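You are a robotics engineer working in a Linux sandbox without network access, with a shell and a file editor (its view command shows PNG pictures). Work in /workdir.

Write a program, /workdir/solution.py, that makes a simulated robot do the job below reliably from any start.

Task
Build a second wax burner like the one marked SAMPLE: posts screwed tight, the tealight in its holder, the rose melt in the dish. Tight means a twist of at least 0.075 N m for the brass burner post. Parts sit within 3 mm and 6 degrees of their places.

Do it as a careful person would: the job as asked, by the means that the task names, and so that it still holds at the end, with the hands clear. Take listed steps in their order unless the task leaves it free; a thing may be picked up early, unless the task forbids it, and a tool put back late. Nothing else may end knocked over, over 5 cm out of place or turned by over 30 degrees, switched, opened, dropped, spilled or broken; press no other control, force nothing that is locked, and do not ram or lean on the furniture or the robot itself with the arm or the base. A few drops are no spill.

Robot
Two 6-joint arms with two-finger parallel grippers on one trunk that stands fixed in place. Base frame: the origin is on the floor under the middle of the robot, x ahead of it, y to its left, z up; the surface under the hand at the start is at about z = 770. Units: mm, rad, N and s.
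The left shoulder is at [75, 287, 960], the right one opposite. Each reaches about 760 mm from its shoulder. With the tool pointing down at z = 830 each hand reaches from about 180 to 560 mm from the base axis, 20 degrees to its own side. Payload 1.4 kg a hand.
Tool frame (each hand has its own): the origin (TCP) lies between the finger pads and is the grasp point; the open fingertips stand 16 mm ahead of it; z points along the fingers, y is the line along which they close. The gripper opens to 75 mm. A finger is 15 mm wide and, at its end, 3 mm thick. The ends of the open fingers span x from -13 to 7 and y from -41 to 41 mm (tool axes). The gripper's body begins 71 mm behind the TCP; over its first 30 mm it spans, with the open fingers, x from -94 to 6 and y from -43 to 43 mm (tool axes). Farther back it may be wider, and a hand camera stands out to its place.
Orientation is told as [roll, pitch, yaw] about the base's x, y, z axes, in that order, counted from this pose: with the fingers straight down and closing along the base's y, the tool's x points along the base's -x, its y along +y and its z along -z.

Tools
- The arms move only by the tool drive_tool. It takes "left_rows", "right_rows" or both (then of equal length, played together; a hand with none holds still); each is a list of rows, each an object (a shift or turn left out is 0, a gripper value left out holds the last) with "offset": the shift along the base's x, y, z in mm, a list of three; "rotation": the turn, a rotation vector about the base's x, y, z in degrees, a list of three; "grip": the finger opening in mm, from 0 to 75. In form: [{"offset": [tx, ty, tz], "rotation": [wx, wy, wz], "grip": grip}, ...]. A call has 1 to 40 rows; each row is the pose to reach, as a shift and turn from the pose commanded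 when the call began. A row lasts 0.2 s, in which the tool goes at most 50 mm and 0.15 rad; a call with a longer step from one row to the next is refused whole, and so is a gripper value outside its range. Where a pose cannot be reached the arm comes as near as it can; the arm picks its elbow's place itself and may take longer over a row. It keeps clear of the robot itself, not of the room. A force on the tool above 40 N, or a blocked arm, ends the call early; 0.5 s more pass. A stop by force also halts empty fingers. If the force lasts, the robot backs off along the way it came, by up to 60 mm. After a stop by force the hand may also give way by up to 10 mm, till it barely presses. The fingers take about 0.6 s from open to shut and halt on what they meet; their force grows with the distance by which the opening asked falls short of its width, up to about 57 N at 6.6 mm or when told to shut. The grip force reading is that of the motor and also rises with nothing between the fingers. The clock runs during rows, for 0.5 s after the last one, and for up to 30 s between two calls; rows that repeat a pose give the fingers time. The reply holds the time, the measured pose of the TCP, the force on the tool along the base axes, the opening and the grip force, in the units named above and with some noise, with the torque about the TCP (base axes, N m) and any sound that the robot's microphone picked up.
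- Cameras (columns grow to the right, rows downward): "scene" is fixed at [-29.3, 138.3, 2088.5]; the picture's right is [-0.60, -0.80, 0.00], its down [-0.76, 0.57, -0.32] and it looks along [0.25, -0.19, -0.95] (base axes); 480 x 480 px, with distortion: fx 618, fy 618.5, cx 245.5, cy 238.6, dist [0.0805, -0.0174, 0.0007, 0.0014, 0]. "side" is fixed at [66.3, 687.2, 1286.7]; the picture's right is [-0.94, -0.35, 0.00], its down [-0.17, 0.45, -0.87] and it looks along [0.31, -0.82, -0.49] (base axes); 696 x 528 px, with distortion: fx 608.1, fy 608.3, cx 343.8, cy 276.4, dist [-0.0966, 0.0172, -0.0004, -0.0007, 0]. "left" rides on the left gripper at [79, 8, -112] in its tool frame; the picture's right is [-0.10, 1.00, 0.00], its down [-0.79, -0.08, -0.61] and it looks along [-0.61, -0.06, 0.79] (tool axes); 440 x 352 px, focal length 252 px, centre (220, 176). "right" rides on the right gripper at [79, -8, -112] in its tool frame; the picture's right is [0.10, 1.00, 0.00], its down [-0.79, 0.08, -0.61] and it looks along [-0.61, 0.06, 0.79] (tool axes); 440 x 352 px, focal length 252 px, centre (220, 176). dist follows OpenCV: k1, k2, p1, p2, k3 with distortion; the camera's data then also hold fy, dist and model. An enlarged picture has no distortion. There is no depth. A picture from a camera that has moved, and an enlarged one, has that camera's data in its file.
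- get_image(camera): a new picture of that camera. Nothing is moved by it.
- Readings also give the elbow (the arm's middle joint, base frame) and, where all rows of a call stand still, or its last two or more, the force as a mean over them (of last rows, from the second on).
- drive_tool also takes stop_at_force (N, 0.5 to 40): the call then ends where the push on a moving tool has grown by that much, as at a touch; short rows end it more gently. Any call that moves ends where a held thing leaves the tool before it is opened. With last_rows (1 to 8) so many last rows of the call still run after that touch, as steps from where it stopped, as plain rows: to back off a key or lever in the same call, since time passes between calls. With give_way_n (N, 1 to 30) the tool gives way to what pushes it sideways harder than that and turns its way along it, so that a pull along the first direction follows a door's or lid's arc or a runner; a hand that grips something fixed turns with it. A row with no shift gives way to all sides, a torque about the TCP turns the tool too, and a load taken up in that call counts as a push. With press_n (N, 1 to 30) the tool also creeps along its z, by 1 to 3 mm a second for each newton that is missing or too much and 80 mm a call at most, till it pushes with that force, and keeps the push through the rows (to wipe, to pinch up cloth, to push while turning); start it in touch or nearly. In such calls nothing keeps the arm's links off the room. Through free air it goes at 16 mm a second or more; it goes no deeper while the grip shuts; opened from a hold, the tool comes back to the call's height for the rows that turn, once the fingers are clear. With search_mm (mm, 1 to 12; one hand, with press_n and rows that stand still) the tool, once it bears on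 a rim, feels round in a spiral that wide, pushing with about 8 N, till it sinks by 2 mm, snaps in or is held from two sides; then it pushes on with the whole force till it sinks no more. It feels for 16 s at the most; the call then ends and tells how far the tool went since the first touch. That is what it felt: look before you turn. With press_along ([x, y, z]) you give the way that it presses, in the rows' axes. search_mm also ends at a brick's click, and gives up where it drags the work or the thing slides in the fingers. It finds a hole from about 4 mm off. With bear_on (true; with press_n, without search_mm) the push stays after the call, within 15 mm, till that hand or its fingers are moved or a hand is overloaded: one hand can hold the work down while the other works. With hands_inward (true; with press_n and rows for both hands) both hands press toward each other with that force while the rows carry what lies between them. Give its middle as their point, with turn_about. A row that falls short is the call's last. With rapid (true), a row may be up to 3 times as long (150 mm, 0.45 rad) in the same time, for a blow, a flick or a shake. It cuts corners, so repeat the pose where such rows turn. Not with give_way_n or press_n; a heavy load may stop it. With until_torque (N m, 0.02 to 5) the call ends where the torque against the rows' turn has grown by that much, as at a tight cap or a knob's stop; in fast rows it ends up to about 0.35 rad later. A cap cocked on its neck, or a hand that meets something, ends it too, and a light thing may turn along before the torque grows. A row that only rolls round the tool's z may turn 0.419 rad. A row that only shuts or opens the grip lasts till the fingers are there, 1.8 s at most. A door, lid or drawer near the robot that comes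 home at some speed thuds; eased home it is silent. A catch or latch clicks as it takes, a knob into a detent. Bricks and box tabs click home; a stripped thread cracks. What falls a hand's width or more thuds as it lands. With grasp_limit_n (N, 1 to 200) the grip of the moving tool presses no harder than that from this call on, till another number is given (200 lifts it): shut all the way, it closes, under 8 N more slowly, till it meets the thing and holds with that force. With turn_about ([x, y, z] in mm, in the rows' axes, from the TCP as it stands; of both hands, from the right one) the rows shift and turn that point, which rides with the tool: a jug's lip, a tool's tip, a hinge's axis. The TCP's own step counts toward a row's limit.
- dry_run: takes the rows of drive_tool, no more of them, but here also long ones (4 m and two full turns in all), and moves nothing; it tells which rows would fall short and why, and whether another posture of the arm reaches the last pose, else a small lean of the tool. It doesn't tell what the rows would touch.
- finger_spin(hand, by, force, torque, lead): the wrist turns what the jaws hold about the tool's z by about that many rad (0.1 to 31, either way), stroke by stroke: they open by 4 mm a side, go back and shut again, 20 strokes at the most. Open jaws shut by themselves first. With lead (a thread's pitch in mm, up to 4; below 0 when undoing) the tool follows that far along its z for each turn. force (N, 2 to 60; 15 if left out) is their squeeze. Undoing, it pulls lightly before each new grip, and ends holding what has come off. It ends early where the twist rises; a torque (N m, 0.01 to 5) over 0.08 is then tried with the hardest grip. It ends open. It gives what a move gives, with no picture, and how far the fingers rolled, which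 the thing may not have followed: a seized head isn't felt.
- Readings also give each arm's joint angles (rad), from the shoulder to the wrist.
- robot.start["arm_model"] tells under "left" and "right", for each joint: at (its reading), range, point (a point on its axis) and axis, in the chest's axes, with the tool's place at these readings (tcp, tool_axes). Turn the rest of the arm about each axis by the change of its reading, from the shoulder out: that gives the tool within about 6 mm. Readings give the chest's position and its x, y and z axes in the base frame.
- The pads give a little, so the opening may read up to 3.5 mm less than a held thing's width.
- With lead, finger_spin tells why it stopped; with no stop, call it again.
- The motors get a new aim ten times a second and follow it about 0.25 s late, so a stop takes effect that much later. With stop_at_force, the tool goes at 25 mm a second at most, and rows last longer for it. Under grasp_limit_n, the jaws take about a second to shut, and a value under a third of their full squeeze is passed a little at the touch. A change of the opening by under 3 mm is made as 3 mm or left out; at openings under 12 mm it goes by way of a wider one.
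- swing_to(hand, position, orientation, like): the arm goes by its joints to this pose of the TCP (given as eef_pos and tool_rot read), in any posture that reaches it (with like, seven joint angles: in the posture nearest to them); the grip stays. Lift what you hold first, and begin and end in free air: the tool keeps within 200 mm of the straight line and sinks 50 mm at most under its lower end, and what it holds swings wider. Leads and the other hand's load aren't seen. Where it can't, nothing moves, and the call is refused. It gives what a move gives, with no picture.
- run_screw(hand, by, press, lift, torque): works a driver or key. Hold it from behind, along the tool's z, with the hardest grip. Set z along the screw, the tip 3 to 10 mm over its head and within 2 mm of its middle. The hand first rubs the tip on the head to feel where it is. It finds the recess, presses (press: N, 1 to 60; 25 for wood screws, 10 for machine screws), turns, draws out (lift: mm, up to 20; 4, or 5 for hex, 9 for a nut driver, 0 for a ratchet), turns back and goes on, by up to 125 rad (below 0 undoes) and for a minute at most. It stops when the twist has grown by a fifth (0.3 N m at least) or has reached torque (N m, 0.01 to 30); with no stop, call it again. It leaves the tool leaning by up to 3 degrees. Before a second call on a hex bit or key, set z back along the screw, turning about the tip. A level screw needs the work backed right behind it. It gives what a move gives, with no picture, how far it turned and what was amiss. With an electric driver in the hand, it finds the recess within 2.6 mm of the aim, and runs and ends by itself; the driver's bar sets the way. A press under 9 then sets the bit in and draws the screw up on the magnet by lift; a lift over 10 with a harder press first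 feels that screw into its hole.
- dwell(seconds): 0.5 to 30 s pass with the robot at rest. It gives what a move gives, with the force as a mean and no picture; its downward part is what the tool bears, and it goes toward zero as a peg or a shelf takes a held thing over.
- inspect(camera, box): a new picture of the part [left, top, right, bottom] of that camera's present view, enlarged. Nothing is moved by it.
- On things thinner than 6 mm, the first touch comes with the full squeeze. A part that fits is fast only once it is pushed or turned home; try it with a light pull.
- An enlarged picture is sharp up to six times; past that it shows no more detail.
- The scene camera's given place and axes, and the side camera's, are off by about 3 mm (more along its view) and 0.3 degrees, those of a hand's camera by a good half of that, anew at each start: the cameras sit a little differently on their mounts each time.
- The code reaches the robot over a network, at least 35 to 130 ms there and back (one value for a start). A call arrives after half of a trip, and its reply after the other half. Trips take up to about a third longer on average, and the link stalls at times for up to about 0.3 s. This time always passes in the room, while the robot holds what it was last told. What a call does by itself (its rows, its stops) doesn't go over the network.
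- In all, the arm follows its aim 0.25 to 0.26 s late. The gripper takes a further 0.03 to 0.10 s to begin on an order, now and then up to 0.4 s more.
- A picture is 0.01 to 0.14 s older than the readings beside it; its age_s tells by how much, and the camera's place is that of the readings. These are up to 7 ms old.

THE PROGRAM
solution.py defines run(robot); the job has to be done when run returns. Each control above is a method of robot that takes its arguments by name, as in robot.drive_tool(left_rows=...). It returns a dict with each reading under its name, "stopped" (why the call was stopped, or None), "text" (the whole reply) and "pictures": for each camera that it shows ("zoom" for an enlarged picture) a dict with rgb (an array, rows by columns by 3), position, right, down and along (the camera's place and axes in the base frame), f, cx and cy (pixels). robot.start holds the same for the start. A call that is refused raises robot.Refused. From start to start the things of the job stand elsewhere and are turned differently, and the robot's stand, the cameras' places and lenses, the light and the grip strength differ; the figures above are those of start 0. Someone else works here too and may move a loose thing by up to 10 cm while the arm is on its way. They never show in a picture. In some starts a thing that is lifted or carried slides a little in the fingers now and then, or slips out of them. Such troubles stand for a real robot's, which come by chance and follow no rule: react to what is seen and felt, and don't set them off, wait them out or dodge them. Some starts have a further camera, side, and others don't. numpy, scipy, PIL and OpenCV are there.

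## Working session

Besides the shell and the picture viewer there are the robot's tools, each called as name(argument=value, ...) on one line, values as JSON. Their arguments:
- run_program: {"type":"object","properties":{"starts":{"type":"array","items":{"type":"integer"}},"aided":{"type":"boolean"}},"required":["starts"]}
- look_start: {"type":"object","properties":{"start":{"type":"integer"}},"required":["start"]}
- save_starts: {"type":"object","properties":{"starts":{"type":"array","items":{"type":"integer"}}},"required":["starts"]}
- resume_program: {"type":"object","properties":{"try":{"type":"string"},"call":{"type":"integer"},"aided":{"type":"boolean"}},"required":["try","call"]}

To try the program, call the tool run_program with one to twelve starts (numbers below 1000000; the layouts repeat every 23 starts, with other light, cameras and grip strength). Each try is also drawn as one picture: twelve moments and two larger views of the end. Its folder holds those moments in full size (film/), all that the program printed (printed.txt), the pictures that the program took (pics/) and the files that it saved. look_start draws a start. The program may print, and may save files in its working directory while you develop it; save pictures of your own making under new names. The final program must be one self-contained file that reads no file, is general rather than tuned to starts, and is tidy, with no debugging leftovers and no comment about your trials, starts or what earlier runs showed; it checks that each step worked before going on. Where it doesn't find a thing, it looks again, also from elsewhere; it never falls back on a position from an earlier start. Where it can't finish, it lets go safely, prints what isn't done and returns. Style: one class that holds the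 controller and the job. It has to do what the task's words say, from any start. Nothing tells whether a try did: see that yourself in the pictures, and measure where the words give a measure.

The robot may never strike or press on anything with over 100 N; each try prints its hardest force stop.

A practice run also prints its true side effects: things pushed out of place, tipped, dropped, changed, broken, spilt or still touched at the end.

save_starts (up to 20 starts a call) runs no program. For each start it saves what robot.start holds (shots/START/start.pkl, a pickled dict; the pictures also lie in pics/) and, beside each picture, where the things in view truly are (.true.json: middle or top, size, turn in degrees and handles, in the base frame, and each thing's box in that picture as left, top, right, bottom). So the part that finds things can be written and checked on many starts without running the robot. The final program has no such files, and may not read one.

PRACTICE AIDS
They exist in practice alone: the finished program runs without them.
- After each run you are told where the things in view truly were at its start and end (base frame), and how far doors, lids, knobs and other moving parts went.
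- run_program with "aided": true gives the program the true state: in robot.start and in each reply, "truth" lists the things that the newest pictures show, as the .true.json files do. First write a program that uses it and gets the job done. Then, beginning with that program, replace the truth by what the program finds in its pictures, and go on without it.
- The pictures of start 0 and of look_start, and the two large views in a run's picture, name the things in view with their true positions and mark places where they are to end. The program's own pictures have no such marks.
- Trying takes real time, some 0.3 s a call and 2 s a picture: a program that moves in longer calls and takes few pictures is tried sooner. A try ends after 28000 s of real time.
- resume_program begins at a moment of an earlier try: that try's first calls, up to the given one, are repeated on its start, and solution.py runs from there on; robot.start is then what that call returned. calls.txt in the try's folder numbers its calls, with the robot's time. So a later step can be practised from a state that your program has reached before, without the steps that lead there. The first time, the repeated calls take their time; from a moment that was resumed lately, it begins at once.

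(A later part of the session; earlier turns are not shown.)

run_program(starts=[1151,1152,1154,1155,1157,1158,1159,1160,1161,1162,1163,1171], aided=true)

```text
start 1151: the program ran to its end; ended at 1856 s after 928 calls; force stops 0; side effects: none; picture: runs/052_start1151/film.png
truly, at the start (base frame, mm): slate burner base middle [470.0, 59.0, 784.0], turned 101.0 degrees; tealight holder middle [396.0, -128.0, 777.0], turned -20.0 degrees; tealight middle [553.0, -251.0, 778.0], turned 162.0 degrees; wooden burner ring middle [523.0, -111.0, 776.0], turned -88.0 degrees; melting dish middle [453.0, 200.0, 782.0], turned -64.0 degrees; wax rose melt middle [371.0, 374.0, 787.0], turned -64.0 degrees; brass burner post middle [618.0, 321.0, 824.0], turned -97.0 degrees; brass burner post middle [611.0, 266.0, 824.0], turned -97.0 degrees; brass burner post middle [604.0, 212.0, 824.0], turned -97.0 degrees; measuring jug middle [464.0, -483.0, 830.0], turned 70.0 degrees; post block middle [611.0, 266.0, 781.0], turned -97.0 degrees; small candle box middle [668.0, 330.0, 1147.0], turned -85.0 degrees; small candle box middle [678.0, 240.0, 1147.0], turned -95.0 degrees; nine-petal silicone mould middle [678.0, -410.0, 1119.0], turned 120.0 degrees; small candle box middle [668.0, 140.0, 1147.0], turned -92.0 degrees; six-petal silicone mould middle [678.0, -300.0, 1119.0], turned 90.0 degrees
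truly, at the end (base frame, mm): slate burner base middle [411.0, 67.0, 784.0], turned 26.0 degrees; tealight holder middle [411.0, 67.0, 793.0], turned -64.0 degrees; tealight middle [412.0, 68.0, 799.0], turned 118.0 degrees; wooden burner ring middle [411.0, 68.0, 881.0], turned -94.0 degrees; melting dish middle [411.0, 68.0, 887.0], turned -58.0 degrees; wax rose melt middle [412.0, 67.0, 896.0], turned -109.0 degrees; brass burner post middle [391.0, 109.0, 838.0], turned -142.0 degrees; brass burner post middle [457.0, 64.0, 838.0], turned 141.0 degrees; brass burner post middle [385.0, 29.0, 838.0], turned -104.0 degrees; measuring jug middle [464.0, -483.0, 830.0], turned 70.0 degrees; post block middle [599.0, 267.0, 781.0], turned -102.0 degrees; nine-petal silicone mould middle [678.0, -410.0, 1119.0], turned 120.0 degrees; small candle box middle [668.0, 330.0, 1147.0], turned -85.0 degrees; six-petal silicone mould middle [678.0, -300.0, 1119.0], turned 90.0 degrees; small candle box middle [678.0, 420.0, 1147.0], turned -90.0 degrees
truly, parts that move: top hutch drawer slides from 0 (shut) to 368 (open) mm: 0 at the start, 0 to 0 on the way, 0 at the end; left hutch door turns from 0 (shut) to 108 (open) degrees: 0 at the start, 0 to 0 on the way, 0 at the end; middle hutch drawer slides from 0 (shut) to 368 (open) mm: 0 at the start, 0 to 0 on the way, 0 at the end
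The wax burner is built.

start 1152: the program ran to its end; ended at 1784 s after 869 calls; force stops 0; side effects: none; picture: runs/052_start1152/film.png
truly, at the start (base frame, mm): slate burner base middle [528.0, -26.0, 784.0], turned -141.0 degrees; tealight holder middle [325.0, -178.0, 777.0], turned 79.0 degrees; tealight middle [323.0, -16.0, 778.0], turned -71.0 degrees; wooden burner ring middle [438.0, -205.0, 776.0], turned -80.0 degrees; melting dish middle [346.0, 99.0, 782.0], turned -103.0 degrees; wax rose melt middle [594.0, 184.0, 787.0], turned 70.0 degrees; brass burner post middle [436.0, 264.0, 824.0], turned -92.0 degrees; brass burner post middle [434.0, 209.0, 824.0], turned -92.0 degrees; brass burner post middle [433.0, 154.0, 824.0], turned -92.0 degrees; post block middle [434.0, 209.0, 781.0], turned -92.0 degrees; small candle box middle [618.0, 230.0, 1147.0], turned -85.0 degrees; small candle box middle [628.0, 140.0, 1147.0], turned -95.0 degrees; small candle box middle [628.0, 320.0, 1147.0], turned -90.0 degrees; small candle box middle [618.0, 40.0, 1147.0], turned -92.0 degrees
truly, at the end (base frame, mm): slate burner base middle [310.0, 9.0, 784.0], turned 151.0 degrees; tealight holder middle [310.0, 10.0, 793.0], turned 15.0 degrees; tealight middle [311.0, 10.0, 799.0], turned -100.0 degrees; wooden burner ring middle [310.0, 10.0, 881.0], turned -89.0 degrees; melting dish middle [311.0, 9.0, 887.0], turned -61.0 degrees; wax rose melt middle [310.0, 10.0, 896.0], turned 32.0 degrees; brass burner post middle [286.0, 49.0, 838.0], turned -159.0 degrees; brass burner post middle [356.0, 10.0, 838.0], turned 142.0 degrees; brass burner post middle [287.0, -31.0, 838.0], turned -148.0 degrees; measuring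 jug middle [415.0, -582.0, 830.0], turned 70.0 degrees; post block middle [428.0, 209.0, 781.0], turned -93.0 degrees; six-petal silicone mould middle [628.0, -400.0, 1119.0], turned 90.0 degrees; nine-petal silicone mould middle [628.0, -510.0, 1119.0], turned 120.0 degrees; small candle box middle [628.0, 320.0, 1147.0], turned -90.0 degrees; top hutch drawer middle [427.0, -300.0, 604.0], slid to 0.0 (shut 0.0, open 368.0); small candle box middle [618.0, 230.0, 1147.0], turned -85.0 degrees
truly, parts that move: top hutch drawer slides from 0 (shut) to 368 (open) mm: 0 at the start, 0 to 0 on the way, 0 at the end; middle hutch drawer slides from 0 (shut) to 368 (open) mm: 0 at the start, 0 to 0 on the way, 0 at the end; left hutch door turns from 0 (shut) to 108 (open) degrees: 0 at the start, 0 to 0 on the way, 0 at the end
The wax burner is built.

start 1154: the program ran to its end; ended at 1184 s after 566 calls; force stops 0; side effects: none; picture: runs/052_start1154/film.png
truly, at the start (base frame, mm): slate burner base middle [497.0, 5.0, 784.0], turned 65.0 degrees; tealight holder middle [367.0, 73.0, 777.0], turned 89.0 degrees; tealight middle [367.0, -3.0, 778.0], turned 142.0 degrees; wooden burner ring middle [442.0, -246.0, 776.0], turned 65.0 degrees; melting dish middle [371.0, 165.0, 782.0], turned -179.0 degrees; wax rose melt middle [285.0, 173.0, 787.0], turned -94.0 degrees; brass burner post middle [541.0, 291.0, 824.0], turned -123.0 degrees; brass burner post middle [511.0, 245.0, 824.0], turned -123.0 degrees; brass burner post middle [481.0, 199.0, 824.0], turned -123.0 degrees; post block middle [511.0, 245.0, 781.0], turned -123.0 degrees; small candle box middle [618.0, 280.0, 1147.0], turned -85.0 degrees; small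 candle box middle [628.0, 190.0, 1147.0], turned -95.0 degrees; small candle box middle [628.0, 370.0, 1147.0], turned -90.0 degrees; small candle box middle [618.0, 90.0, 1147.0], turned -92.0 degrees; sample wax burner middle [632.0, -180.0, 846.0], turned -90.0 degrees
truly, at the end (base frame, mm): slate burner base middle [351.0, -30.0, 784.0], turned 63.0 degrees; tealight holder middle [351.0, -30.0, 793.0], turned 46.0 degrees; tealight middle [397.0, 152.0, 778.0], turned 157.0 degrees; wooden burner ring middle [442.0, -246.0, 776.0], turned 65.0 degrees; melting dish middle [392.0, 248.0, 782.0], turned -174.0 degrees; wax rose melt middle [285.0, 173.0, 787.0], turned -94.0 degrees; brass burner post middle [353.0, -76.0, 842.0], turned -81.0 degrees; brass burner post middle [310.0, -9.0, 838.0], turned -180.0 degrees; brass burner post middle [390.0, -5.0, 838.0], turned 169.0 degrees; measuring jug middle [414.0, -533.0, 830.0], turned 70.0 degrees; sample wax burner middle [632.0, -180.0, 846.0], turned -90.0 degrees; top hutch drawer middle [427.0, -250.0, 604.0], slid to 0.0 (shut 0.0, open 368.0); post block middle [502.0, 246.0, 781.0], turned -124.0 degrees; six-petal silicone mould middle [628.0, -350.0, 1119.0], turned 90.0 degrees; small candle box middle [618.0, 90.0, 1147.0], turned -92.0 degrees
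truly, parts that move: top hutch drawer slides from 0 (shut) to 368 (open) mm: 0 at the start, 0 to 0 on the way, 0 at the end; left hutch door turns from 0 (shut) to 108 (open) degrees: 0 at the start, 0 to 0 on the way, 0 at the end
Stopped: the left arm has no free way. Not done: post 3, the tealight, the ring, the dish, the rose
The left hand is not clear: the left arm has no free way.

start 1155: the program ran to its end; ended at 1740 s after 862 calls; force stops 0; side effects: none; picture: runs/052_start1155/film.png
truly, at the start (base frame, mm): slate burner base middle [448.0, 0.0, 784.0], turned 91.0 degrees; tealight holder middle [517.0, -400.0, 777.0], turned 27.0 degrees; tealight middle [537.0, -143.0, 778.0], turned 43.0 degrees; wooden burner ring middle [411.0, -234.0, 776.0], turned -76.0 degrees; melting dish middle [579.0, 120.0, 782.0], turned -54.0 degrees; wax rose melt middle [699.0, 149.0, 787.0], turned 44.0 degrees; brass burner post middle [441.0, 264.0, 824.0], turned -99.0 degrees; brass burner post middle [432.0, 210.0, 824.0], turned -99.0 degrees; brass burner post middle [424.0, 156.0, 824.0], turned -99.0 degrees; post block middle [432.0, 210.0, 781.0], turned -99.0 degrees; measuring jug middle [464.0, -583.0, 830.0], turned 70.0 degrees; small candle box middle [668.0, 230.0, 1147.0], turned -85.0 degrees; small candle box middle [678.0, 140.0, 1147.0], turned -95.0 degrees; small candle box middle [678.0, 320.0, 1147.0], turned -90.0 degrees; small candle box middle [668.0, 40.0, 1147.0], turned -92.0 degrees; six-petal silicone mould middle [678.0, -400.0, 1119.0], turned 90.0 degrees
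truly, at the end (base frame, mm): slate burner base middle [371.0, -39.0, 784.0], turned 83.0 degrees; tealight holder middle [371.0, -39.0, 793.0], turned 41.0 degrees; tealight middle [371.0, -40.0, 799.0], turned -3.0 degrees; wooden burner ring middle [370.0, -39.0, 881.0], turned -37.0 degrees; melting dish middle [370.0, -39.0, 887.0], turned -100.0 degrees; wax rose melt middle [370.0, -39.0, 896.0], turned 28.0 degrees; brass burner post middle [325.0, -34.0, 838.0], turned -147.0 degrees; brass burner post middle [389.0, -81.0, 838.0], turned -91.0 degrees; brass burner post middle [398.0, -2.0, 838.0], turned -165.0 degrees; measuring jug middle [464.0, -583.0, 830.0], turned 70.0 degrees; post block middle [426.0, 208.0, 781.0], turned -99.0 degrees; six-petal silicone mould middle [678.0, -400.0, 1119.0], turned 90.0 degrees; nine-petal silicone mould middle [678.0, -510.0, 1119.0], turned 120.0 degrees; top hutch drawer middle [477.0, -300.0, 604.0], slid to 0.0 (shut 0.0, open 368.0); small candle box middle [678.0, 320.0, 1147.0], turned -90.0 degrees
truly, parts that move: top hutch drawer slides from 0 (shut) to 368 (open) mm: 0 at the start, 0 to 0 on the way, 0 at the end; left hutch door turns from 0 (shut) to 108 (open) degrees: 0 at the start, 0 to 0 on the way, 0 at the end; middle hutch drawer slides from 0 (shut) to 368 (open) mm: 0 at the start, 0 to 0 on the way, 0 at the end
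The wax burner is built.

start 1157: the program ran to its end; ended at 1622 s after 792 calls; force stops 0; side effects: none; picture: runs/052_start1157/film.png
truly, at the start (base frame, mm): slate burner base middle [480.0, 51.0, 784.0], turned 120.0 degrees; tealight holder middle [310.0, -96.0, 777.0], turned -5.0 degrees; tealight middle [355.0, -219.0, 778.0], turned 91.0 degrees; wooden burner ring middle [465.0, -155.0, 776.0], turned -101.0 degrees; melting dish middle [337.0, 78.0, 782.0], turned -88.0 degrees; wax rose melt middle [433.0, 419.0, 787.0], turned -27.0 degrees; brass burner post middle [415.0, 313.0, 824.0], turned -69.0 degrees; brass burner post middle [434.0, 262.0, 824.0], turned -69.0 degrees; brass burner post middle [454.0, 210.0, 824.0], turned -69.0 degrees; post block middle [434.0, 262.0, 781.0], turned -69.0 degrees; small candle box middle [618.0, 140.0, 1147.0], turned -92.0 degrees; small candle box middle [628.0, 240.0, 1147.0], turned -95.0 degrees; small candle box middle [618.0, 330.0, 1147.0], turned -85.0 degrees; small candle box middle [628.0, 420.0, 1147.0], turned -90.0 degrees; sample wax burner middle [632.0, -130.0, 846.0], turned -90.0 degrees
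truly, at the end (base frame, mm): slate burner base middle [350.0, 20.0, 784.0], turned 49.0 degrees; tealight holder middle [350.0, 20.0, 793.0], turned -41.0 degrees; tealight middle [350.0, 19.0, 799.0], turned -140.0 degrees; wooden burner ring middle [351.0, 20.0, 881.0], turned -71.0 degrees; melting dish middle [352.0, 21.0, 887.0], turned -149.0 degrees; wax rose melt middle [352.0, 20.0, 896.0], turned -83.0 degrees; brass burner post middle [394.0, 35.0, 838.0], turned 166.0 degrees; brass burner post middle [315.0, 50.0, 838.0], turned -120.0 degrees; brass burner post middle [342.0, -25.0, 838.0], turned -71.0 degrees; measuring jug middle [415.0, -482.0, 830.0], turned 70.0 degrees; post block middle [425.0, 260.0, 781.0], turned -70.0 degrees; nine-petal silicone mould middle [628.0, -410.0, 1119.0], turned 120.0 degrees; small candle box middle [618.0, 330.0, 1147.0], turned -85.0 degrees; small candle box middle [628.0, 420.0, 1147.0], turned -90.0 degrees; small candle box middle [628.0, 240.0, 1147.0], turned -95.0 degrees
truly, parts that move: top hutch drawer slides from 0 (shut) to 368 (open) mm: 0 at the start, 0 to 0 on the way, 0 at the end; left hutch door turns from 0 (shut) to 108 (open) degrees: 0 at the start, 0 to 0 on the way, 0 at the end; middle hutch drawer slides from 0 (shut) to 368 (open) mm: 0 at the start, 0 to 0 on the way, 0 at the end
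The wax burner is built.

start 1158: the program ran to its end; ended at 1659 s after 784 calls; force stops 0; side effects: none; picture: runs/052_start1158/film.png
truly, at the start (base frame, mm): slate burner base middle [412.0, -28.0, 784.0], turned -88.0 degrees; tealight holder middle [284.0, -23.0, 777.0], turned -58.0 degrees; tealight middle [319.0, -313.0, 778.0], turned -120.0 degrees; wooden burner ring middle [404.0, -193.0, 776.0], turned -85.0 degrees; melting dish middle [561.0, -73.0, 782.0], turned 59.0 degrees; wax rose melt middle [443.0, 163.0, 787.0], turned 131.0 degrees; brass burner post middle [581.0, 198.0, 824.0], turned -117.0 degrees; brass burner post middle [556.0, 150.0, 824.0], turned -117.0 degrees; brass burner post middle [531.0, 101.0, 824.0], turned -117.0 degrees; small candle box middle [618.0, 40.0, 1147.0], turned -92.0 degrees; sample wax burner middle [632.0, -230.0, 846.0], turned -90.0 degrees; small candle box middle [628.0, 320.0, 1147.0], turned -90.0 degrees; post block middle [556.0, 150.0, 781.0], turned -117.0 degrees; small candle box middle [618.0, 230.0, 1147.0], turned -85.0 degrees; small candle box middle [628.0, 140.0, 1147.0], turned -95.0 degrees; top hutch drawer middle [427.0, -300.0, 604.0], slid to 0.0 (shut 0.0, open 368.0)
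truly, at the end (base frame, mm): slate burner base middle [352.0, 97.0, 784.0], turned -116.0 degrees; tealight holder middle [353.0, 96.0, 793.0], turned -84.0 degrees; tealight middle [353.0, 96.0, 799.0], turned -57.0 degrees; wooden burner ring middle [353.0, 97.0, 881.0], turned 4.0 degrees; melting dish middle [354.0, 96.0, 887.0], turned 53.0 degrees; wax rose melt middle [354.0, 97.0, 896.0], turned 15.0 degrees; brass burner post middle [314.0, 71.0, 838.0], turned -63.0 degrees; brass burner post middle [349.0, 143.0, 838.0], turned -146.0 degrees; brass burner post middle [393.0, 76.0, 838.0], turned -47.0 degrees; measuring jug middle [415.0, -582.0, 830.0], turned 70.0 degrees; small candle box middle [628.0, 320.0, 1147.0], turned -90.0 degrees; top hutch drawer middle [427.0, -300.0, 604.0], slid to 0.0 (shut 0.0, open 368.0); small candle box middle [618.0, 230.0, 1147.0], turned -85.0 degrees; post block middle [546.0, 150.0, 781.0], turned -118.0 degrees; sample wax burner middle [632.0, -230.0, 846.0], turned -90.0 degrees
truly, parts that move: top hutch drawer slides from 0 (shut) to 368 (open) mm: 0 at the start, 0 to 0 on the way, 0 at the end; left hutch door turns from 0 (shut) to 108 (open) degrees: 0 at the start, 0 to 0 on the way, 0 at the end; middle hutch drawer slides from 0 (shut) to 368 (open) mm: 0 at the start, 0 to 0 on the way, 0 at the end
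The wax burner is built.

start 1159: the program ran to its end; ended at 1742 s after 820 calls; force stops 0; side effects: none; picture: runs/052_start1159/film.png
truly, at the start (base frame, mm): slate burner base middle [421.0, -89.0, 784.0], turned -97.0 degrees; tealight holder middle [458.0, -203.0, 777.0], turned 98.0 degrees; tealight middle [564.0, -108.0, 778.0], turned -16.0 degrees; wooden burner ring middle [437.0, -359.0, 776.0], turned -42.0 degrees; melting dish middle [452.0, 56.0, 782.0], turned 31.0 degrees; wax rose melt middle [300.0, 66.0, 787.0], turned -120.0 degrees; brass burner post middle [555.0, 108.0, 824.0], turned -82.0 degrees; brass burner post middle [563.0, 54.0, 824.0], turned -82.0 degrees; brass burner post middle [571.0, -1.0, 824.0], turned -82.0 degrees; post block middle [563.0, 54.0, 781.0], turned -82.0 degrees; small candle box middle [618.0, 180.0, 1147.0], turned -85.0 degrees; small candle box middle [628.0, 90.0, 1147.0], turned -95.0 degrees; small candle box middle [618.0, -10.0, 1147.0], turned -92.0 degrees; sample wax burner middle [632.0, -280.0, 846.0], turned -90.0 degrees
truly, at the end (base frame, mm): slate burner base middle [339.0, -96.0, 784.0], turned -145.0 degrees; tealight holder middle [338.0, -96.0, 793.0], turned 78.0 degrees; tealight middle [338.0, -96.0, 799.0], turned -57.0 degrees; wooden burner ring middle [339.0, -95.0, 881.0], turned -25.0 degrees; melting dish middle [339.0, -94.0, 887.0], turned 2.0 degrees; wax rose melt middle [339.0, -95.0, 896.0], turned -145.0 degrees; brass burner post middle [365.0, -133.0, 838.0], turned 145.0 degrees; brass burner post middle [358.0, -54.0, 838.0], turned -154.0 degrees; brass burner post middle [293.0, -100.0, 838.0], turned -40.0 degrees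; measuring jug middle [415.0, -632.0, 830.0], turned 70.0 degrees; six-petal silicone mould middle [628.0, -450.0, 1119.0], turned 90.0 degrees; top hutch drawer middle [427.0, -350.0, 604.0], slid to 0.0 (shut 0.0, open 368.0); small candle box middle [628.0, 270.0, 1147.0], turned -90.0 degrees; sample wax burner middle [632.0, -280.0, 846.0], turned -90.0 degrees; small candle box middle [618.0, 180.0, 1147.0], turned -85.0 degrees
truly, parts that move: top hutch drawer slides from 0 (shut) to 368 (open) mm: 0 at the start, 0 to 0 on the way, 0 at the end; middle hutch drawer slides from 0 (shut) to 368 (open) mm: 0 at the start, 0 to 0 on the way, 0 at the end; left hutch door turns from 0 (shut) to 108 (open) degrees: 0 at the start, 0 to 0 on the way, 0 at the end
The wax burner is built.

start 1160: the program ran to its end; ended at 1705 s after 803 calls; force stops 0; side effects: none; picture: runs/052_start1160/film.png
truly, at the start (base frame, mm): slate burner base middle [421.0, -37.0, 784.0], turned -100.0 degrees; tealight holder middle [501.0, 97.0, 777.0], turned 66.0 degrees; tealight middle [391.0, -188.0, 778.0], turned -8.0 degrees; wooden burner ring middle [517.0, -235.0, 776.0], turned -86.0 degrees; melting dish middle [409.0, 98.0, 782.0], turned -87.0 degrees; wax rose melt middle [393.0, 225.0, 787.0], turned 138.0 degrees; brass burner post middle [662.0, 182.0, 824.0], turned -116.0 degrees; brass burner post middle [638.0, 133.0, 824.0], turned -116.0 degrees; brass burner post middle [614.0, 83.0, 824.0], turned -116.0 degrees; sample wax burner middle [682.0, -230.0, 846.0], turned -90.0 degrees; small candle box middle [668.0, 40.0, 1147.0], turned -92.0 degrees
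truly, at the end (base frame, mm): slate burner base middle [385.0, -49.0, 784.0], turned -117.0 degrees; tealight holder middle [384.0, -49.0, 793.0], turned 23.0 degrees; tealight middle [384.0, -48.0, 799.0], turned 65.0 degrees; wooden burner ring middle [385.0, -49.0, 881.0], turned -117.0 degrees; melting dish middle [385.0, -48.0, 887.0], turned -84.0 degrees; wax rose melt middle [385.0, -48.0, 896.0], turned 119.0 degrees; brass burner post middle [346.0, -74.0, 838.0], turned -95.0 degrees; brass burner post middle [382.0, -3.0, 838.0], turned 171.0 degrees; brass burner post middle [426.0, -70.0, 838.0], turned -54.0 degrees; measuring jug middle [465.0, -582.0, 830.0], turned 70.0 degrees; top hutch drawer middle [477.0, -300.0, 604.0], slid to 0.0 (shut 0.0, open 368.0); small candle box middle [678.0, 320.0, 1147.0], turned -90.0 degrees
truly, parts that move: top hutch drawer slides from 0 (shut) to 368 (open) mm: 0 at the start, 0 to 0 on the way, 0 at the end; left hutch door turns from 0 (shut) to 108 (open) degrees: 0 at the start, 0 to 0 on the way, 0 at the end; middle hutch drawer slides from 0 (shut) to 368 (open) mm: 0 at the start, 0 to 0 on the way, 0 at the end
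The wax burner is built.

start 1161: the program ran to its end; ended at 1663 s after 811 calls; force stops 0; side effects: none; picture: runs/052_start1161/film.png
truly, at the start (base frame, mm): slate burner base middle [416.0, -45.0, 784.0], turned -85.0 degrees; tealight holder middle [561.0, -99.0, 777.0], turned -124.0 degrees; tealight middle [349.0, -153.0, 778.0], turned -81.0 degrees; wooden burner ring middle [440.0, -261.0, 776.0], turned -90.0 degrees; melting dish middle [301.0, 86.0, 782.0], turned 176.0 degrees; wax rose melt middle [327.0, 189.0, 787.0], turned 72.0 degrees; brass burner post middle [483.0, 207.0, 824.0], turned -95.0 degrees; brass burner post middle [477.0, 152.0, 824.0], turned -95.0 degrees; brass burner post middle [472.0, 97.0, 824.0], turned -95.0 degrees; post block middle [477.0, 152.0, 781.0], turned -95.0 degrees; small candle box middle [628.0, 140.0, 1147.0], turned -95.0 degrees; small candle box middle [618.0, 230.0, 1147.0], turned -85.0 degrees; small candle box middle [618.0, 40.0, 1147.0], turned -92.0 degrees; sample wax burner middle [632.0, -230.0, 846.0], turned -90.0 degrees; six-petal silicone mould middle [628.0, -400.0, 1119.0], turned 90.0 degrees; top hutch drawer middle [427.0, -300.0, 604.0], slid to 0.0 (shut 0.0, open 368.0)
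truly, at the end (base frame, mm): slate burner base middle [362.0, -4.0, 784.0], turned -84.0 degrees; tealight holder middle [362.0, -4.0, 793.0], turned -143.0 degrees; tealight middle [361.0, -3.0, 799.0], turned -167.0 degrees; wooden burner ring middle [362.0, -4.0, 881.0], turned -84.0 degrees; melting dish middle [362.0, -5.0, 887.0], turned -179.0 degrees; wax rose melt middle [362.0, -4.0, 896.0], turned 48.0 degrees; brass burner post middle [343.0, -46.0, 838.0], turned -61.0 degrees; brass burner post middle [335.0, 34.0, 838.0], turned -161.0 degrees; brass burner post middle [408.0, 1.0, 838.0], turned 153.0 degrees; measuring jug middle [415.0, -582.0, 830.0], turned 70.0 degrees; post block middle [471.0, 154.0, 781.0], turned -97.0 degrees; six-petal silicone mould middle [628.0, -400.0, 1119.0], turned 90.0 degrees; nine-petal silicone mould middle [628.0, -510.0, 1119.0], turned 120.0 degrees; small candle box middle [618.0, 230.0, 1147.0], turned -85.0 degrees; top hutch drawer middle [427.0, -300.0, 604.0], slid to 0.0 (shut 0.0, open 368.0); sample wax burner middle [632.0, -230.0, 846.0], turned -90.0 degrees
truly, parts that move: top hutch drawer slides from 0 (shut) to 368 (open) mm: 0 at the start, 0 to 0 on the way, 0 at the end; middle hutch drawer slides from 0 (shut) to 368 (open) mm: 0 at the start, 0 to 0 on the way, 0 at the end; left hutch door turns from 0 (shut) to 108 (open) degrees: 0 at the start, 0 to 0 on the way, 0 at the end
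The wax burner is built.

start 1162: the program ran to its end; ended at 1851 s after 930 calls; force stops 0; side effects: none; picture: runs/052_start1162/film.png
truly, at the start (base frame, mm): slate burner base middle [406.0, 24.0, 784.0], turned -90.0 degrees; tealight holder middle [299.0, 14.0, 777.0], turned -81.0 degrees; tealight middle [345.0, -314.0, 778.0], turned -174.0 degrees; wooden burner ring middle [379.0, -146.0, 776.0], turned -132.0 degrees; melting dish middle [392.0, 185.0, 782.0], turned -58.0 degrees; wax rose melt middle [372.0, 282.0, 787.0], turned 6.0 degrees; brass burner post middle [590.0, 243.0, 824.0], turned -96.0 degrees; brass burner post middle [584.0, 188.0, 824.0], turned -96.0 degrees; brass burner post middle [578.0, 133.0, 824.0], turned -96.0 degrees; small candle box middle [618.0, 90.0, 1147.0], turned -92.0 degrees; sample wax burner middle [632.0, -180.0, 846.0], turned -90.0 degrees; small candle box middle [628.0, 370.0, 1147.0], turned -90.0 degrees
truly, at the end (base frame, mm): slate burner base middle [328.0, 83.0, 784.0], turned -118.0 degrees; tealight holder middle [328.0, 83.0, 793.0], turned -138.0 degrees; tealight middle [328.0, 82.0, 799.0], turned -82.0 degrees; wooden burner ring middle [328.0, 83.0, 881.0], turned 122.0 degrees; melting dish middle [327.0, 83.0, 887.0], turned -95.0 degrees; wax rose melt middle [327.0, 82.0, 896.0], turned -33.0 degrees; brass burner post middle [289.0, 58.0, 838.0], turned -111.0 degrees; brass burner post middle [326.0, 129.0, 838.0], turned 171.0 degrees; brass burner post middle [369.0, 62.0, 838.0], turned 117.0 degrees; measuring jug middle [415.0, -532.0, 830.0], turned 70.0 degrees; six-petal silicone mould middle [628.0, -350.0, 1119.0], turned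 90.0 degrees; nine-petal silicone mould middle [628.0, -460.0, 1119.0], turned 120.0 degrees; small candle box middle [628.0, 370.0, 1147.0], turned -90.0 degrees; small candle box middle [618.0, 280.0, 1147.0], turned -85.0 degrees; post block middle [577.0, 189.0, 781.0], turned -99.0 degrees; top hutch drawer middle [427.0, -250.0, 604.0], slid to 0.0 (shut 0.0, open 368.0)
truly, parts that move: top hutch drawer slides from 0 (shut) to 368 (open) mm: 0 at the start, 0 to 0 on the way, 0 at the end; left hutch door turns from 0 (shut) to 108 (open) degrees: 0 at the start, 0 to 0 on the way, 0 at the end
The wax burner is built.

start 1163: the program ran to its end; ended at 2275 s after 1222 calls; force stops 0; side effects: none; picture: runs/052_start1163/film.png
truly, at the start (base frame, mm): slate burner base middle [547.0, 29.0, 784.0], turned -146.0 degrees; tealight holder middle [699.0, 17.0, 777.0], turned -93.0 degrees; tealight middle [470.0, -273.0, 778.0], turned -127.0 degrees; wooden burner ring middle [581.0, -215.0, 776.0], turned -4.0 degrees; melting dish middle [463.0, -151.0, 782.0], turned -1.0 degrees; wax rose melt middle [649.0, 271.0, 787.0], turned 84.0 degrees; brass burner post middle [524.0, 281.0, 824.0], turned -95.0 degrees; brass burner post middle [520.0, 226.0, 824.0], turned -95.0 degrees; brass burner post middle [515.0, 171.0, 824.0], turned -95.0 degrees; measuring jug middle [564.0, -533.0, 830.0], turned 70.0 degrees; post block middle [520.0, 226.0, 781.0], turned -95.0 degrees
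truly, at the end (base frame, mm): slate burner base middle [481.0, -202.0, 784.0], turned 175.0 degrees; tealight holder middle [480.0, -202.0, 793.0], turned -135.0 degrees; tealight middle [479.0, -201.0, 799.0], turned -14.0 degrees; wooden burner ring middle [481.0, -202.0, 881.0], turned 55.0 degrees; melting dish middle [481.0, -202.0, 887.0], turned -5.0 degrees; wax rose melt middle [481.0, -202.0, 896.0], turned 40.0 degrees; brass burner post middle [443.0, -176.0, 838.0], turned -153.0 degrees; brass burner post middle [522.0, -183.0, 838.0], turned 172.0 degrees; brass burner post middle [477.0, -248.0, 838.0], turned -106.0 degrees; measuring jug middle [564.0, -533.0, 830.0], turned 70.0 degrees; post block middle [514.0, 224.0, 781.0], turned -96.0 degrees
truly, parts that move: top hutch drawer slides from 0 (shut) to 368 (open) mm: 0 at the start, 0 to 0 on the way, 0 at the end; middle hutch drawer slides from 0 (shut) to 368 (open) mm: 0 at the start, 0 to 0 on the way, 0 at the end; left hutch door turns from 0 (shut) to 108 (open) degrees: 0 at the start, 0 to 0 on the way, 0 at the end
The wax burner is built.

start 1171: the program ran to its end; ended at 1759 s after 859 calls; force stops 0; side effects: none; picture: runs/052_start1171/film.png
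truly, at the start (base frame, mm): slate burner base middle [504.0, -67.0, 784.0], turned -22.0 degrees; tealight holder middle [378.0, 92.0, 777.0], turned -75.0 degrees; tealight middle [349.0, -174.0, 778.0], turned 61.0 degrees; wooden burner ring middle [504.0, -319.0, 776.0], turned -82.0 degrees; melting dish middle [354.0, -63.0, 782.0], turned -91.0 degrees; wax rose melt middle [387.0, 246.0, 787.0], turned 171.0 degrees; brass burner post middle [513.0, 179.0, 824.0], turned -89.0 degrees; brass burner post middle [514.0, 124.0, 824.0], turned -89.0 degrees; brass burner post middle [514.0, 69.0, 824.0], turned -89.0 degrees; post block middle [514.0, 124.0, 781.0], turned -89.0 degrees; small candle box middle [668.0, -10.0, 1147.0], turned -92.0 degrees; sample wax burner middle [682.0, -280.0, 846.0], turned -90.0 degrees
truly, at the end (base frame, mm): slate burner base middle [380.0, -43.0, 784.0], turned -52.0 degrees; tealight holder middle [380.0, -43.0, 793.0], turned -118.0 degrees; tealight middle [380.0, -44.0, 799.0], turned 88.0 degrees; wooden burner ring middle [380.0, -43.0, 881.0], turned -52.0 degrees; melting dish middle [381.0, -42.0, 887.0], turned -99.0 degrees; wax rose melt middle [380.0, -41.0, 896.0], turned 134.0 degrees; brass burner post middle [416.0, -15.0, 838.0], turned -167.0 degrees; brass burner post middle [337.0, -25.0, 838.0], turned -121.0 degrees; brass burner post middle [386.0, -88.0, 838.0], turned -78.0 degrees; measuring jug middle [465.0, -632.0, 830.0], turned 70.0 degrees; post block middle [508.0, 125.0, 781.0], turned -88.0 degrees; six-petal silicone mould middle [678.0, -450.0, 1119.0], turned 90.0 degrees; top hutch drawer middle [477.0, -350.0, 604.0], slid to 0.0 (shut 0.0, open 368.0)
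truly, parts that move: top hutch drawer slides from 0 (shut) to 368 (open) mm: 0 at the start, 0 to 0 on the way, 0 at the end; left hutch door turns from 0 (shut) to 108 (open) degrees: 0 at the start, 0 to 0 on the way, 0 at the end; middle hutch drawer slides from 0 (shut) to 368 (open) mm: 0 at the start, 0 to 0 on the way, 0 at the end
The wax burner is built.
```

```bash
cd /workdir; dev/lg ../runs/052_start1154 | tail -70 | cut -c1-220; for r in runs/052_*; do echo $r; dev/lg ../$r | grep '!!!' | cut -c1-160; done
```

```text
runs/052_start1151
runs/052_start1152
runs/052_start1154
runs/052_start1155
runs/052_start1157
runs/052_start1158
runs/052_start1159
runs/052_start1160
runs/052_start1161
runs/052_start1162
runs/052_start1163
runs/052_start1171sed: can't read ../runs/052_start1154/log.txt: No such file or directory
sed: can't read ../runs/052_start1151/log.txt: No such file or directory
sed: can't read ../runs/052_start1152/log.txt: No such file or directory
sed: can't read ../runs/052_start1154/log.txt: No such file or directory
sed: can't read ../runs/052_start1155/log.txt: No such file or directory
sed: can't read ../runs/052_start1157/log.txt: No such file or directory
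sed: can't read ../runs/052_start1158/log.txt: No such file or directory
sed: can't read ../runs/052_start1159/log.txt: No such file or directory
sed: can't read ../runs/052_start1160/log.txt: No such file or directory
sed: can't read ../runs/052_start1161/log.txt: No such file or directory
sed: can't read ../runs/052_start1162/log.txt: No such file or directory
sed: can't read ../runs/052_start1163/log.txt: No such file or directory
sed: can't read ../runs/052_start1171/log.txt: No such file or directory
```

View /workdir/runs/052_start1154/film.png

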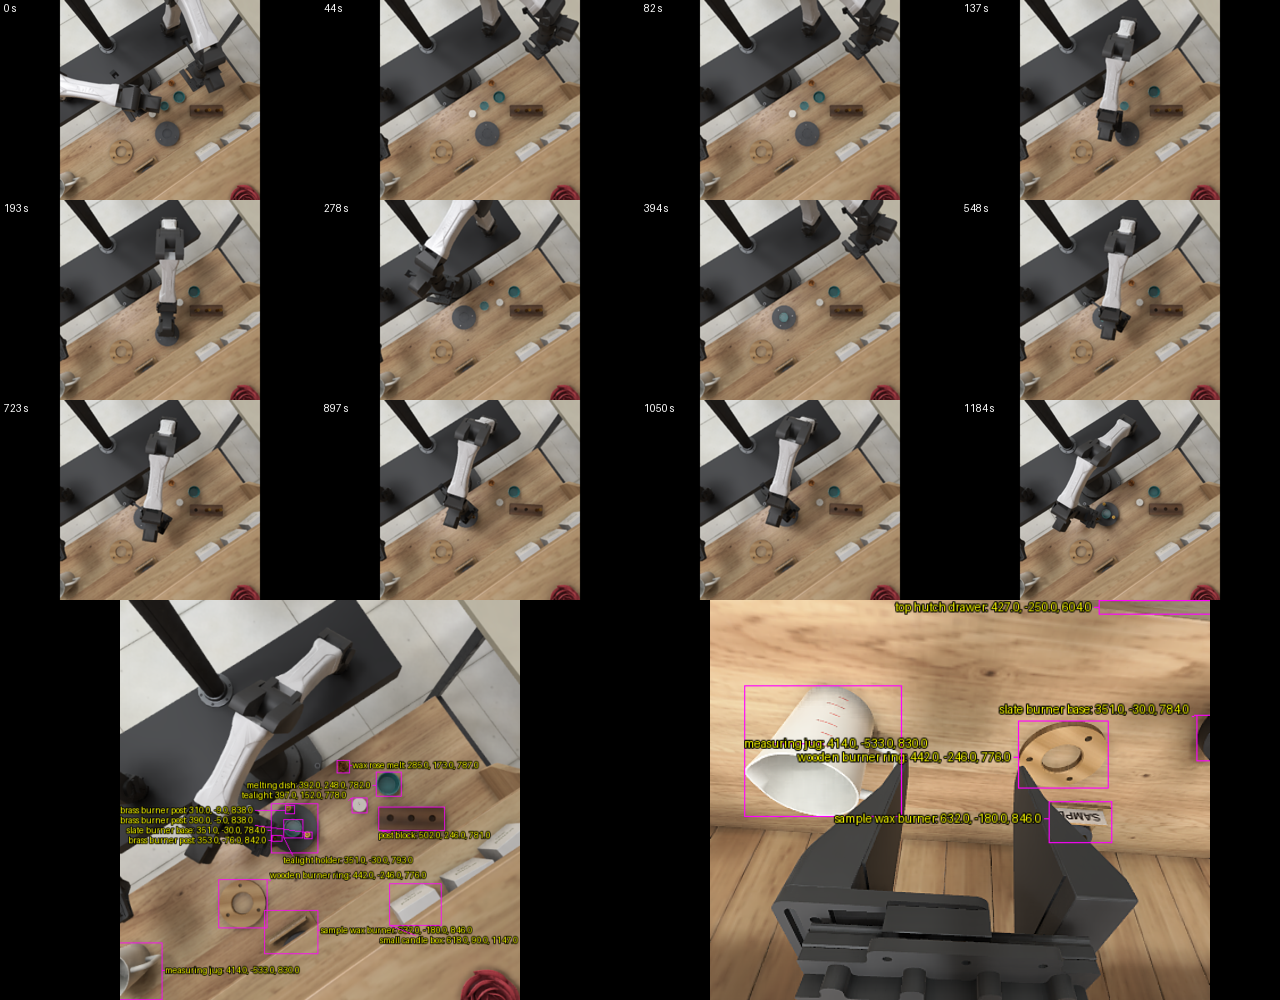

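```bash
cd /workdir/dev; ./lg ../runs/052_start1154 | tail -75 | cut -c1-220; for r in ../runs/052_*; do echo $r; ./lg $r | grep '!!!' | cut -c1-160; done
```

```text
 . 478 l base Mz -0.02 0.82 0.82 0.64 [-0.2 1.5 1.1] 41.0
 . 480 l base Mz 0.03 0.77 0.77 0.89 [0.6 1.2 0.8] 40.6
 . 482 l base Mz 0.06 0.67 0.70 0.75 [1.2 0.7 0.7] 40.6
 . 485 l base Mz -0.04 0.84 0.84 0.82 [-0.1 1.5 1.3] 40.6
 left -0.0
 ~ 490 z867 [ 0.1 -0.4 0.4] [1.2, -1, 0.3]
 clasp 491 post 13.7
 . 493 l base Mz 0.08 0.83 0.83 0.64 [0.5 0.8 1.3] 40.4
 . 495 l base Mz 0.08 0.78 0.78 0.90 [0.6 1. 0.4] 39.0
 . 497 l base Mz 0.07 0.74 0.74 0.75 [ 1.4 0.4 -0. ] 38.2
 . 500 l base Mz -0.03 0.82 0.82 0.84 [-0.4 1. 1.6] 38.4
 left -0.1
 ~ 502 z867 [ 0.8 0.1 -0.4] [1.8, -1.5, -0.8]
 clasp 503 post 14.0
 . 505 l base Mz 0.05 0.80 0.80 0.63 [0.9 1.7 0.4] 38.3
 . 507 l base Mz 0.07 0.79 0.79 0.86 [1.1 1.5 0.1] 36.6
 . 509 l base Mz 0.07 0.73 0.74 0.76 [2.4 0.8 0.1] 35.8
 . 512 l base Mz -0.04 0.84 0.84 0.85 [0.6 1.3 1.3] 35.9
 left -0.5
 ~ 514 z867 [ 0.1 -0.5 -1.4] [0.9, -1, -0.5]
 clasp 515 post 14.0
 . 517 l base Mz 0.12 0.82 0.82 0.60 [-0.3 1.2 1.3] 35.0
 STOP 518 stopped in row 4 (left hand): the torque grew by the amount asked; the commanded pose is now the measured one [-0.02, 0.03, -0.05] [-0.3, 1.3, -0.8]
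 . 519 l base Mz -0.05 0.84 0.84 0.78 [0.5 0.8 1.6] 33.8
 . 522 l base Mz -0.06 0.83 0.83 0.85 [0.8 1.1 1.3] 33.9
 left -0.6
 ~ 527 z867 [ 0.2 0.4 -0.5] [-3.2, 4.2, -0.6]
 clasp 528 post 13.7
 STOP 529 stopped in row 3 (left hand): the torque grew by the amount asked; the commanded pose is now the measured one [-0.1, 0.05, -0.08] [-0.1, 0.1, 0.4]
 . 530 l base Mz -0.08 0.84 0.84 0.69 [-0.9 -0.2 1.3] 32.1
 . 533 l base Mz 0.01 0.81 0.81 0.97 [-0.8 -0.1 1.6] 32.5
 left -0.9
533 1120s mount_post 
533 1120s pick post 3 seat:base
 . 535 l block Mz 0.0 0.78 0.78 0.73 [-3.6 -0.4 -0.6] 52.6
 ~ 537 z834 [ 0.2 -0.7 -0.6] [0.3, 0.1, 0.3]
 . 538 l block Mz -0.01 0.75 0.75 0.75 [-3.5 -0.4 -0.9] 52.9
 ~ 540 z819 [0.7 0.3 0. ] [-0.5, 0.5, 0.8]
 plan left [537. 290. 819. -7. 50. 0.] [-35. 3. 38.] 22 
 clasp 541 post 14.0
 h 545 post 3 [32.9 -0.5 28.6] ax [-0.77 0. -0.64] m0.91 lean 0.2 [-0.4 -2. 0.1] open 14.0
545 1142s put left seat:base
 ~ 548 z870 [-0.3 0.8 0.4] [0.4, -0.1, -0.1]
 . 549 l base Mz 0.0 0.77 0.77 0.82 [-1.2 0.7 0.5] 32.7
 h 550 post 3 [33. -0.4 28.7] ax [-0.77 0. -0.64] m1.00 lean 0.5 [ 0.3 1.9 -0.6] open 14.0
 ~ 552 z869 [ 0.2 0.1 -0.2] [-0.5, -1, -1.6]
 ~ 553 z856 [ 0.3 -0.3 1.1] [-1.1, 0.4, -0.9]
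 . 554 l base Mz -0.02 0.76 0.76 0.82 [-1.2 1.1 0.2] 32.8
 h 555 post 3 [33.1 -0.4 28.8] ax [-0.77 0.01 -0.64] m1.00 lean 0.2 [ 1.5 2.2 -1.3] open 14.0
 ~ 557 z855 [-0.1 -0.1 -0.2] [-0.6, 1.9, -0.4]
 stud 558 0.95
 ~ 560 z850 [-0.4 0.6 -1.2] [-0.9, 1.9, -1.1]
 stud 562 0.90 sunk 5.2 aside 0.0 r -5.8 0.0
 ~ 565 z841 [ 1.2 2.2 -1.9] [1.3, -6.7, -1.1]
566 1184s screw post 3 
566 !!! travel Trouble(the left arm has no free way)
566 1184s mount_post 
566 1184s screw post 3 
566 !!! travel Trouble(the left arm has no free way)
566 1184s mount_post 
566 1184s screw post 3 
566 !!! travel Trouble(the left arm has no free way)
566 1184s mount_post 
566 1184s screw post 3 
566 !!! travel Trouble(the left arm has no free way)
566 1184s mount_post 
566 1184s screw post 3 
566 !!! travel Trouble(the left arm has no free way)
566 1184s mount_post 
566 1184s screw post 3 
566 !!! travel Trouble(the left arm has no free way)
PRINT Stopped: the left arm has no free way. Not done: post 3, the tealight, the ring, the dish, the rose
566 !!! persist Trouble(the left arm has no free way)
PRINT The left hand is not clear: the left arm has no free way.
END 1183.9
../runs/052_start1151
314 !!! measure_thread Trouble(post 1 does not stand on its stud)
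../runs/052_start1152
279 !!! measure_seat Trouble(the base is not where it was)
../runs/052_start1154
566 !!! travel Trouble(the left arm has no free way)
566 !!! travel Trouble(the left arm has no free way)
566 !!! travel Trouble(the left arm has no free way)
566 !!! travel Trouble(the left arm has no free way)
566 !!! travel Trouble(the left arm has no free way)
566 !!! travel Trouble(the left arm has no free way)
566 !!! persist Trouble(the left arm has no free way)
../runs/052_start1155
../runs/052_start1157
../runs/052_start1158
../runs/052_start1159
../runs/052_start1160
../runs/052_start1161
656 !!! reach Trouble(the tealight is not where it was)
../runs/052_start1162
../runs/052_start1163
../runs/052_start1171
```

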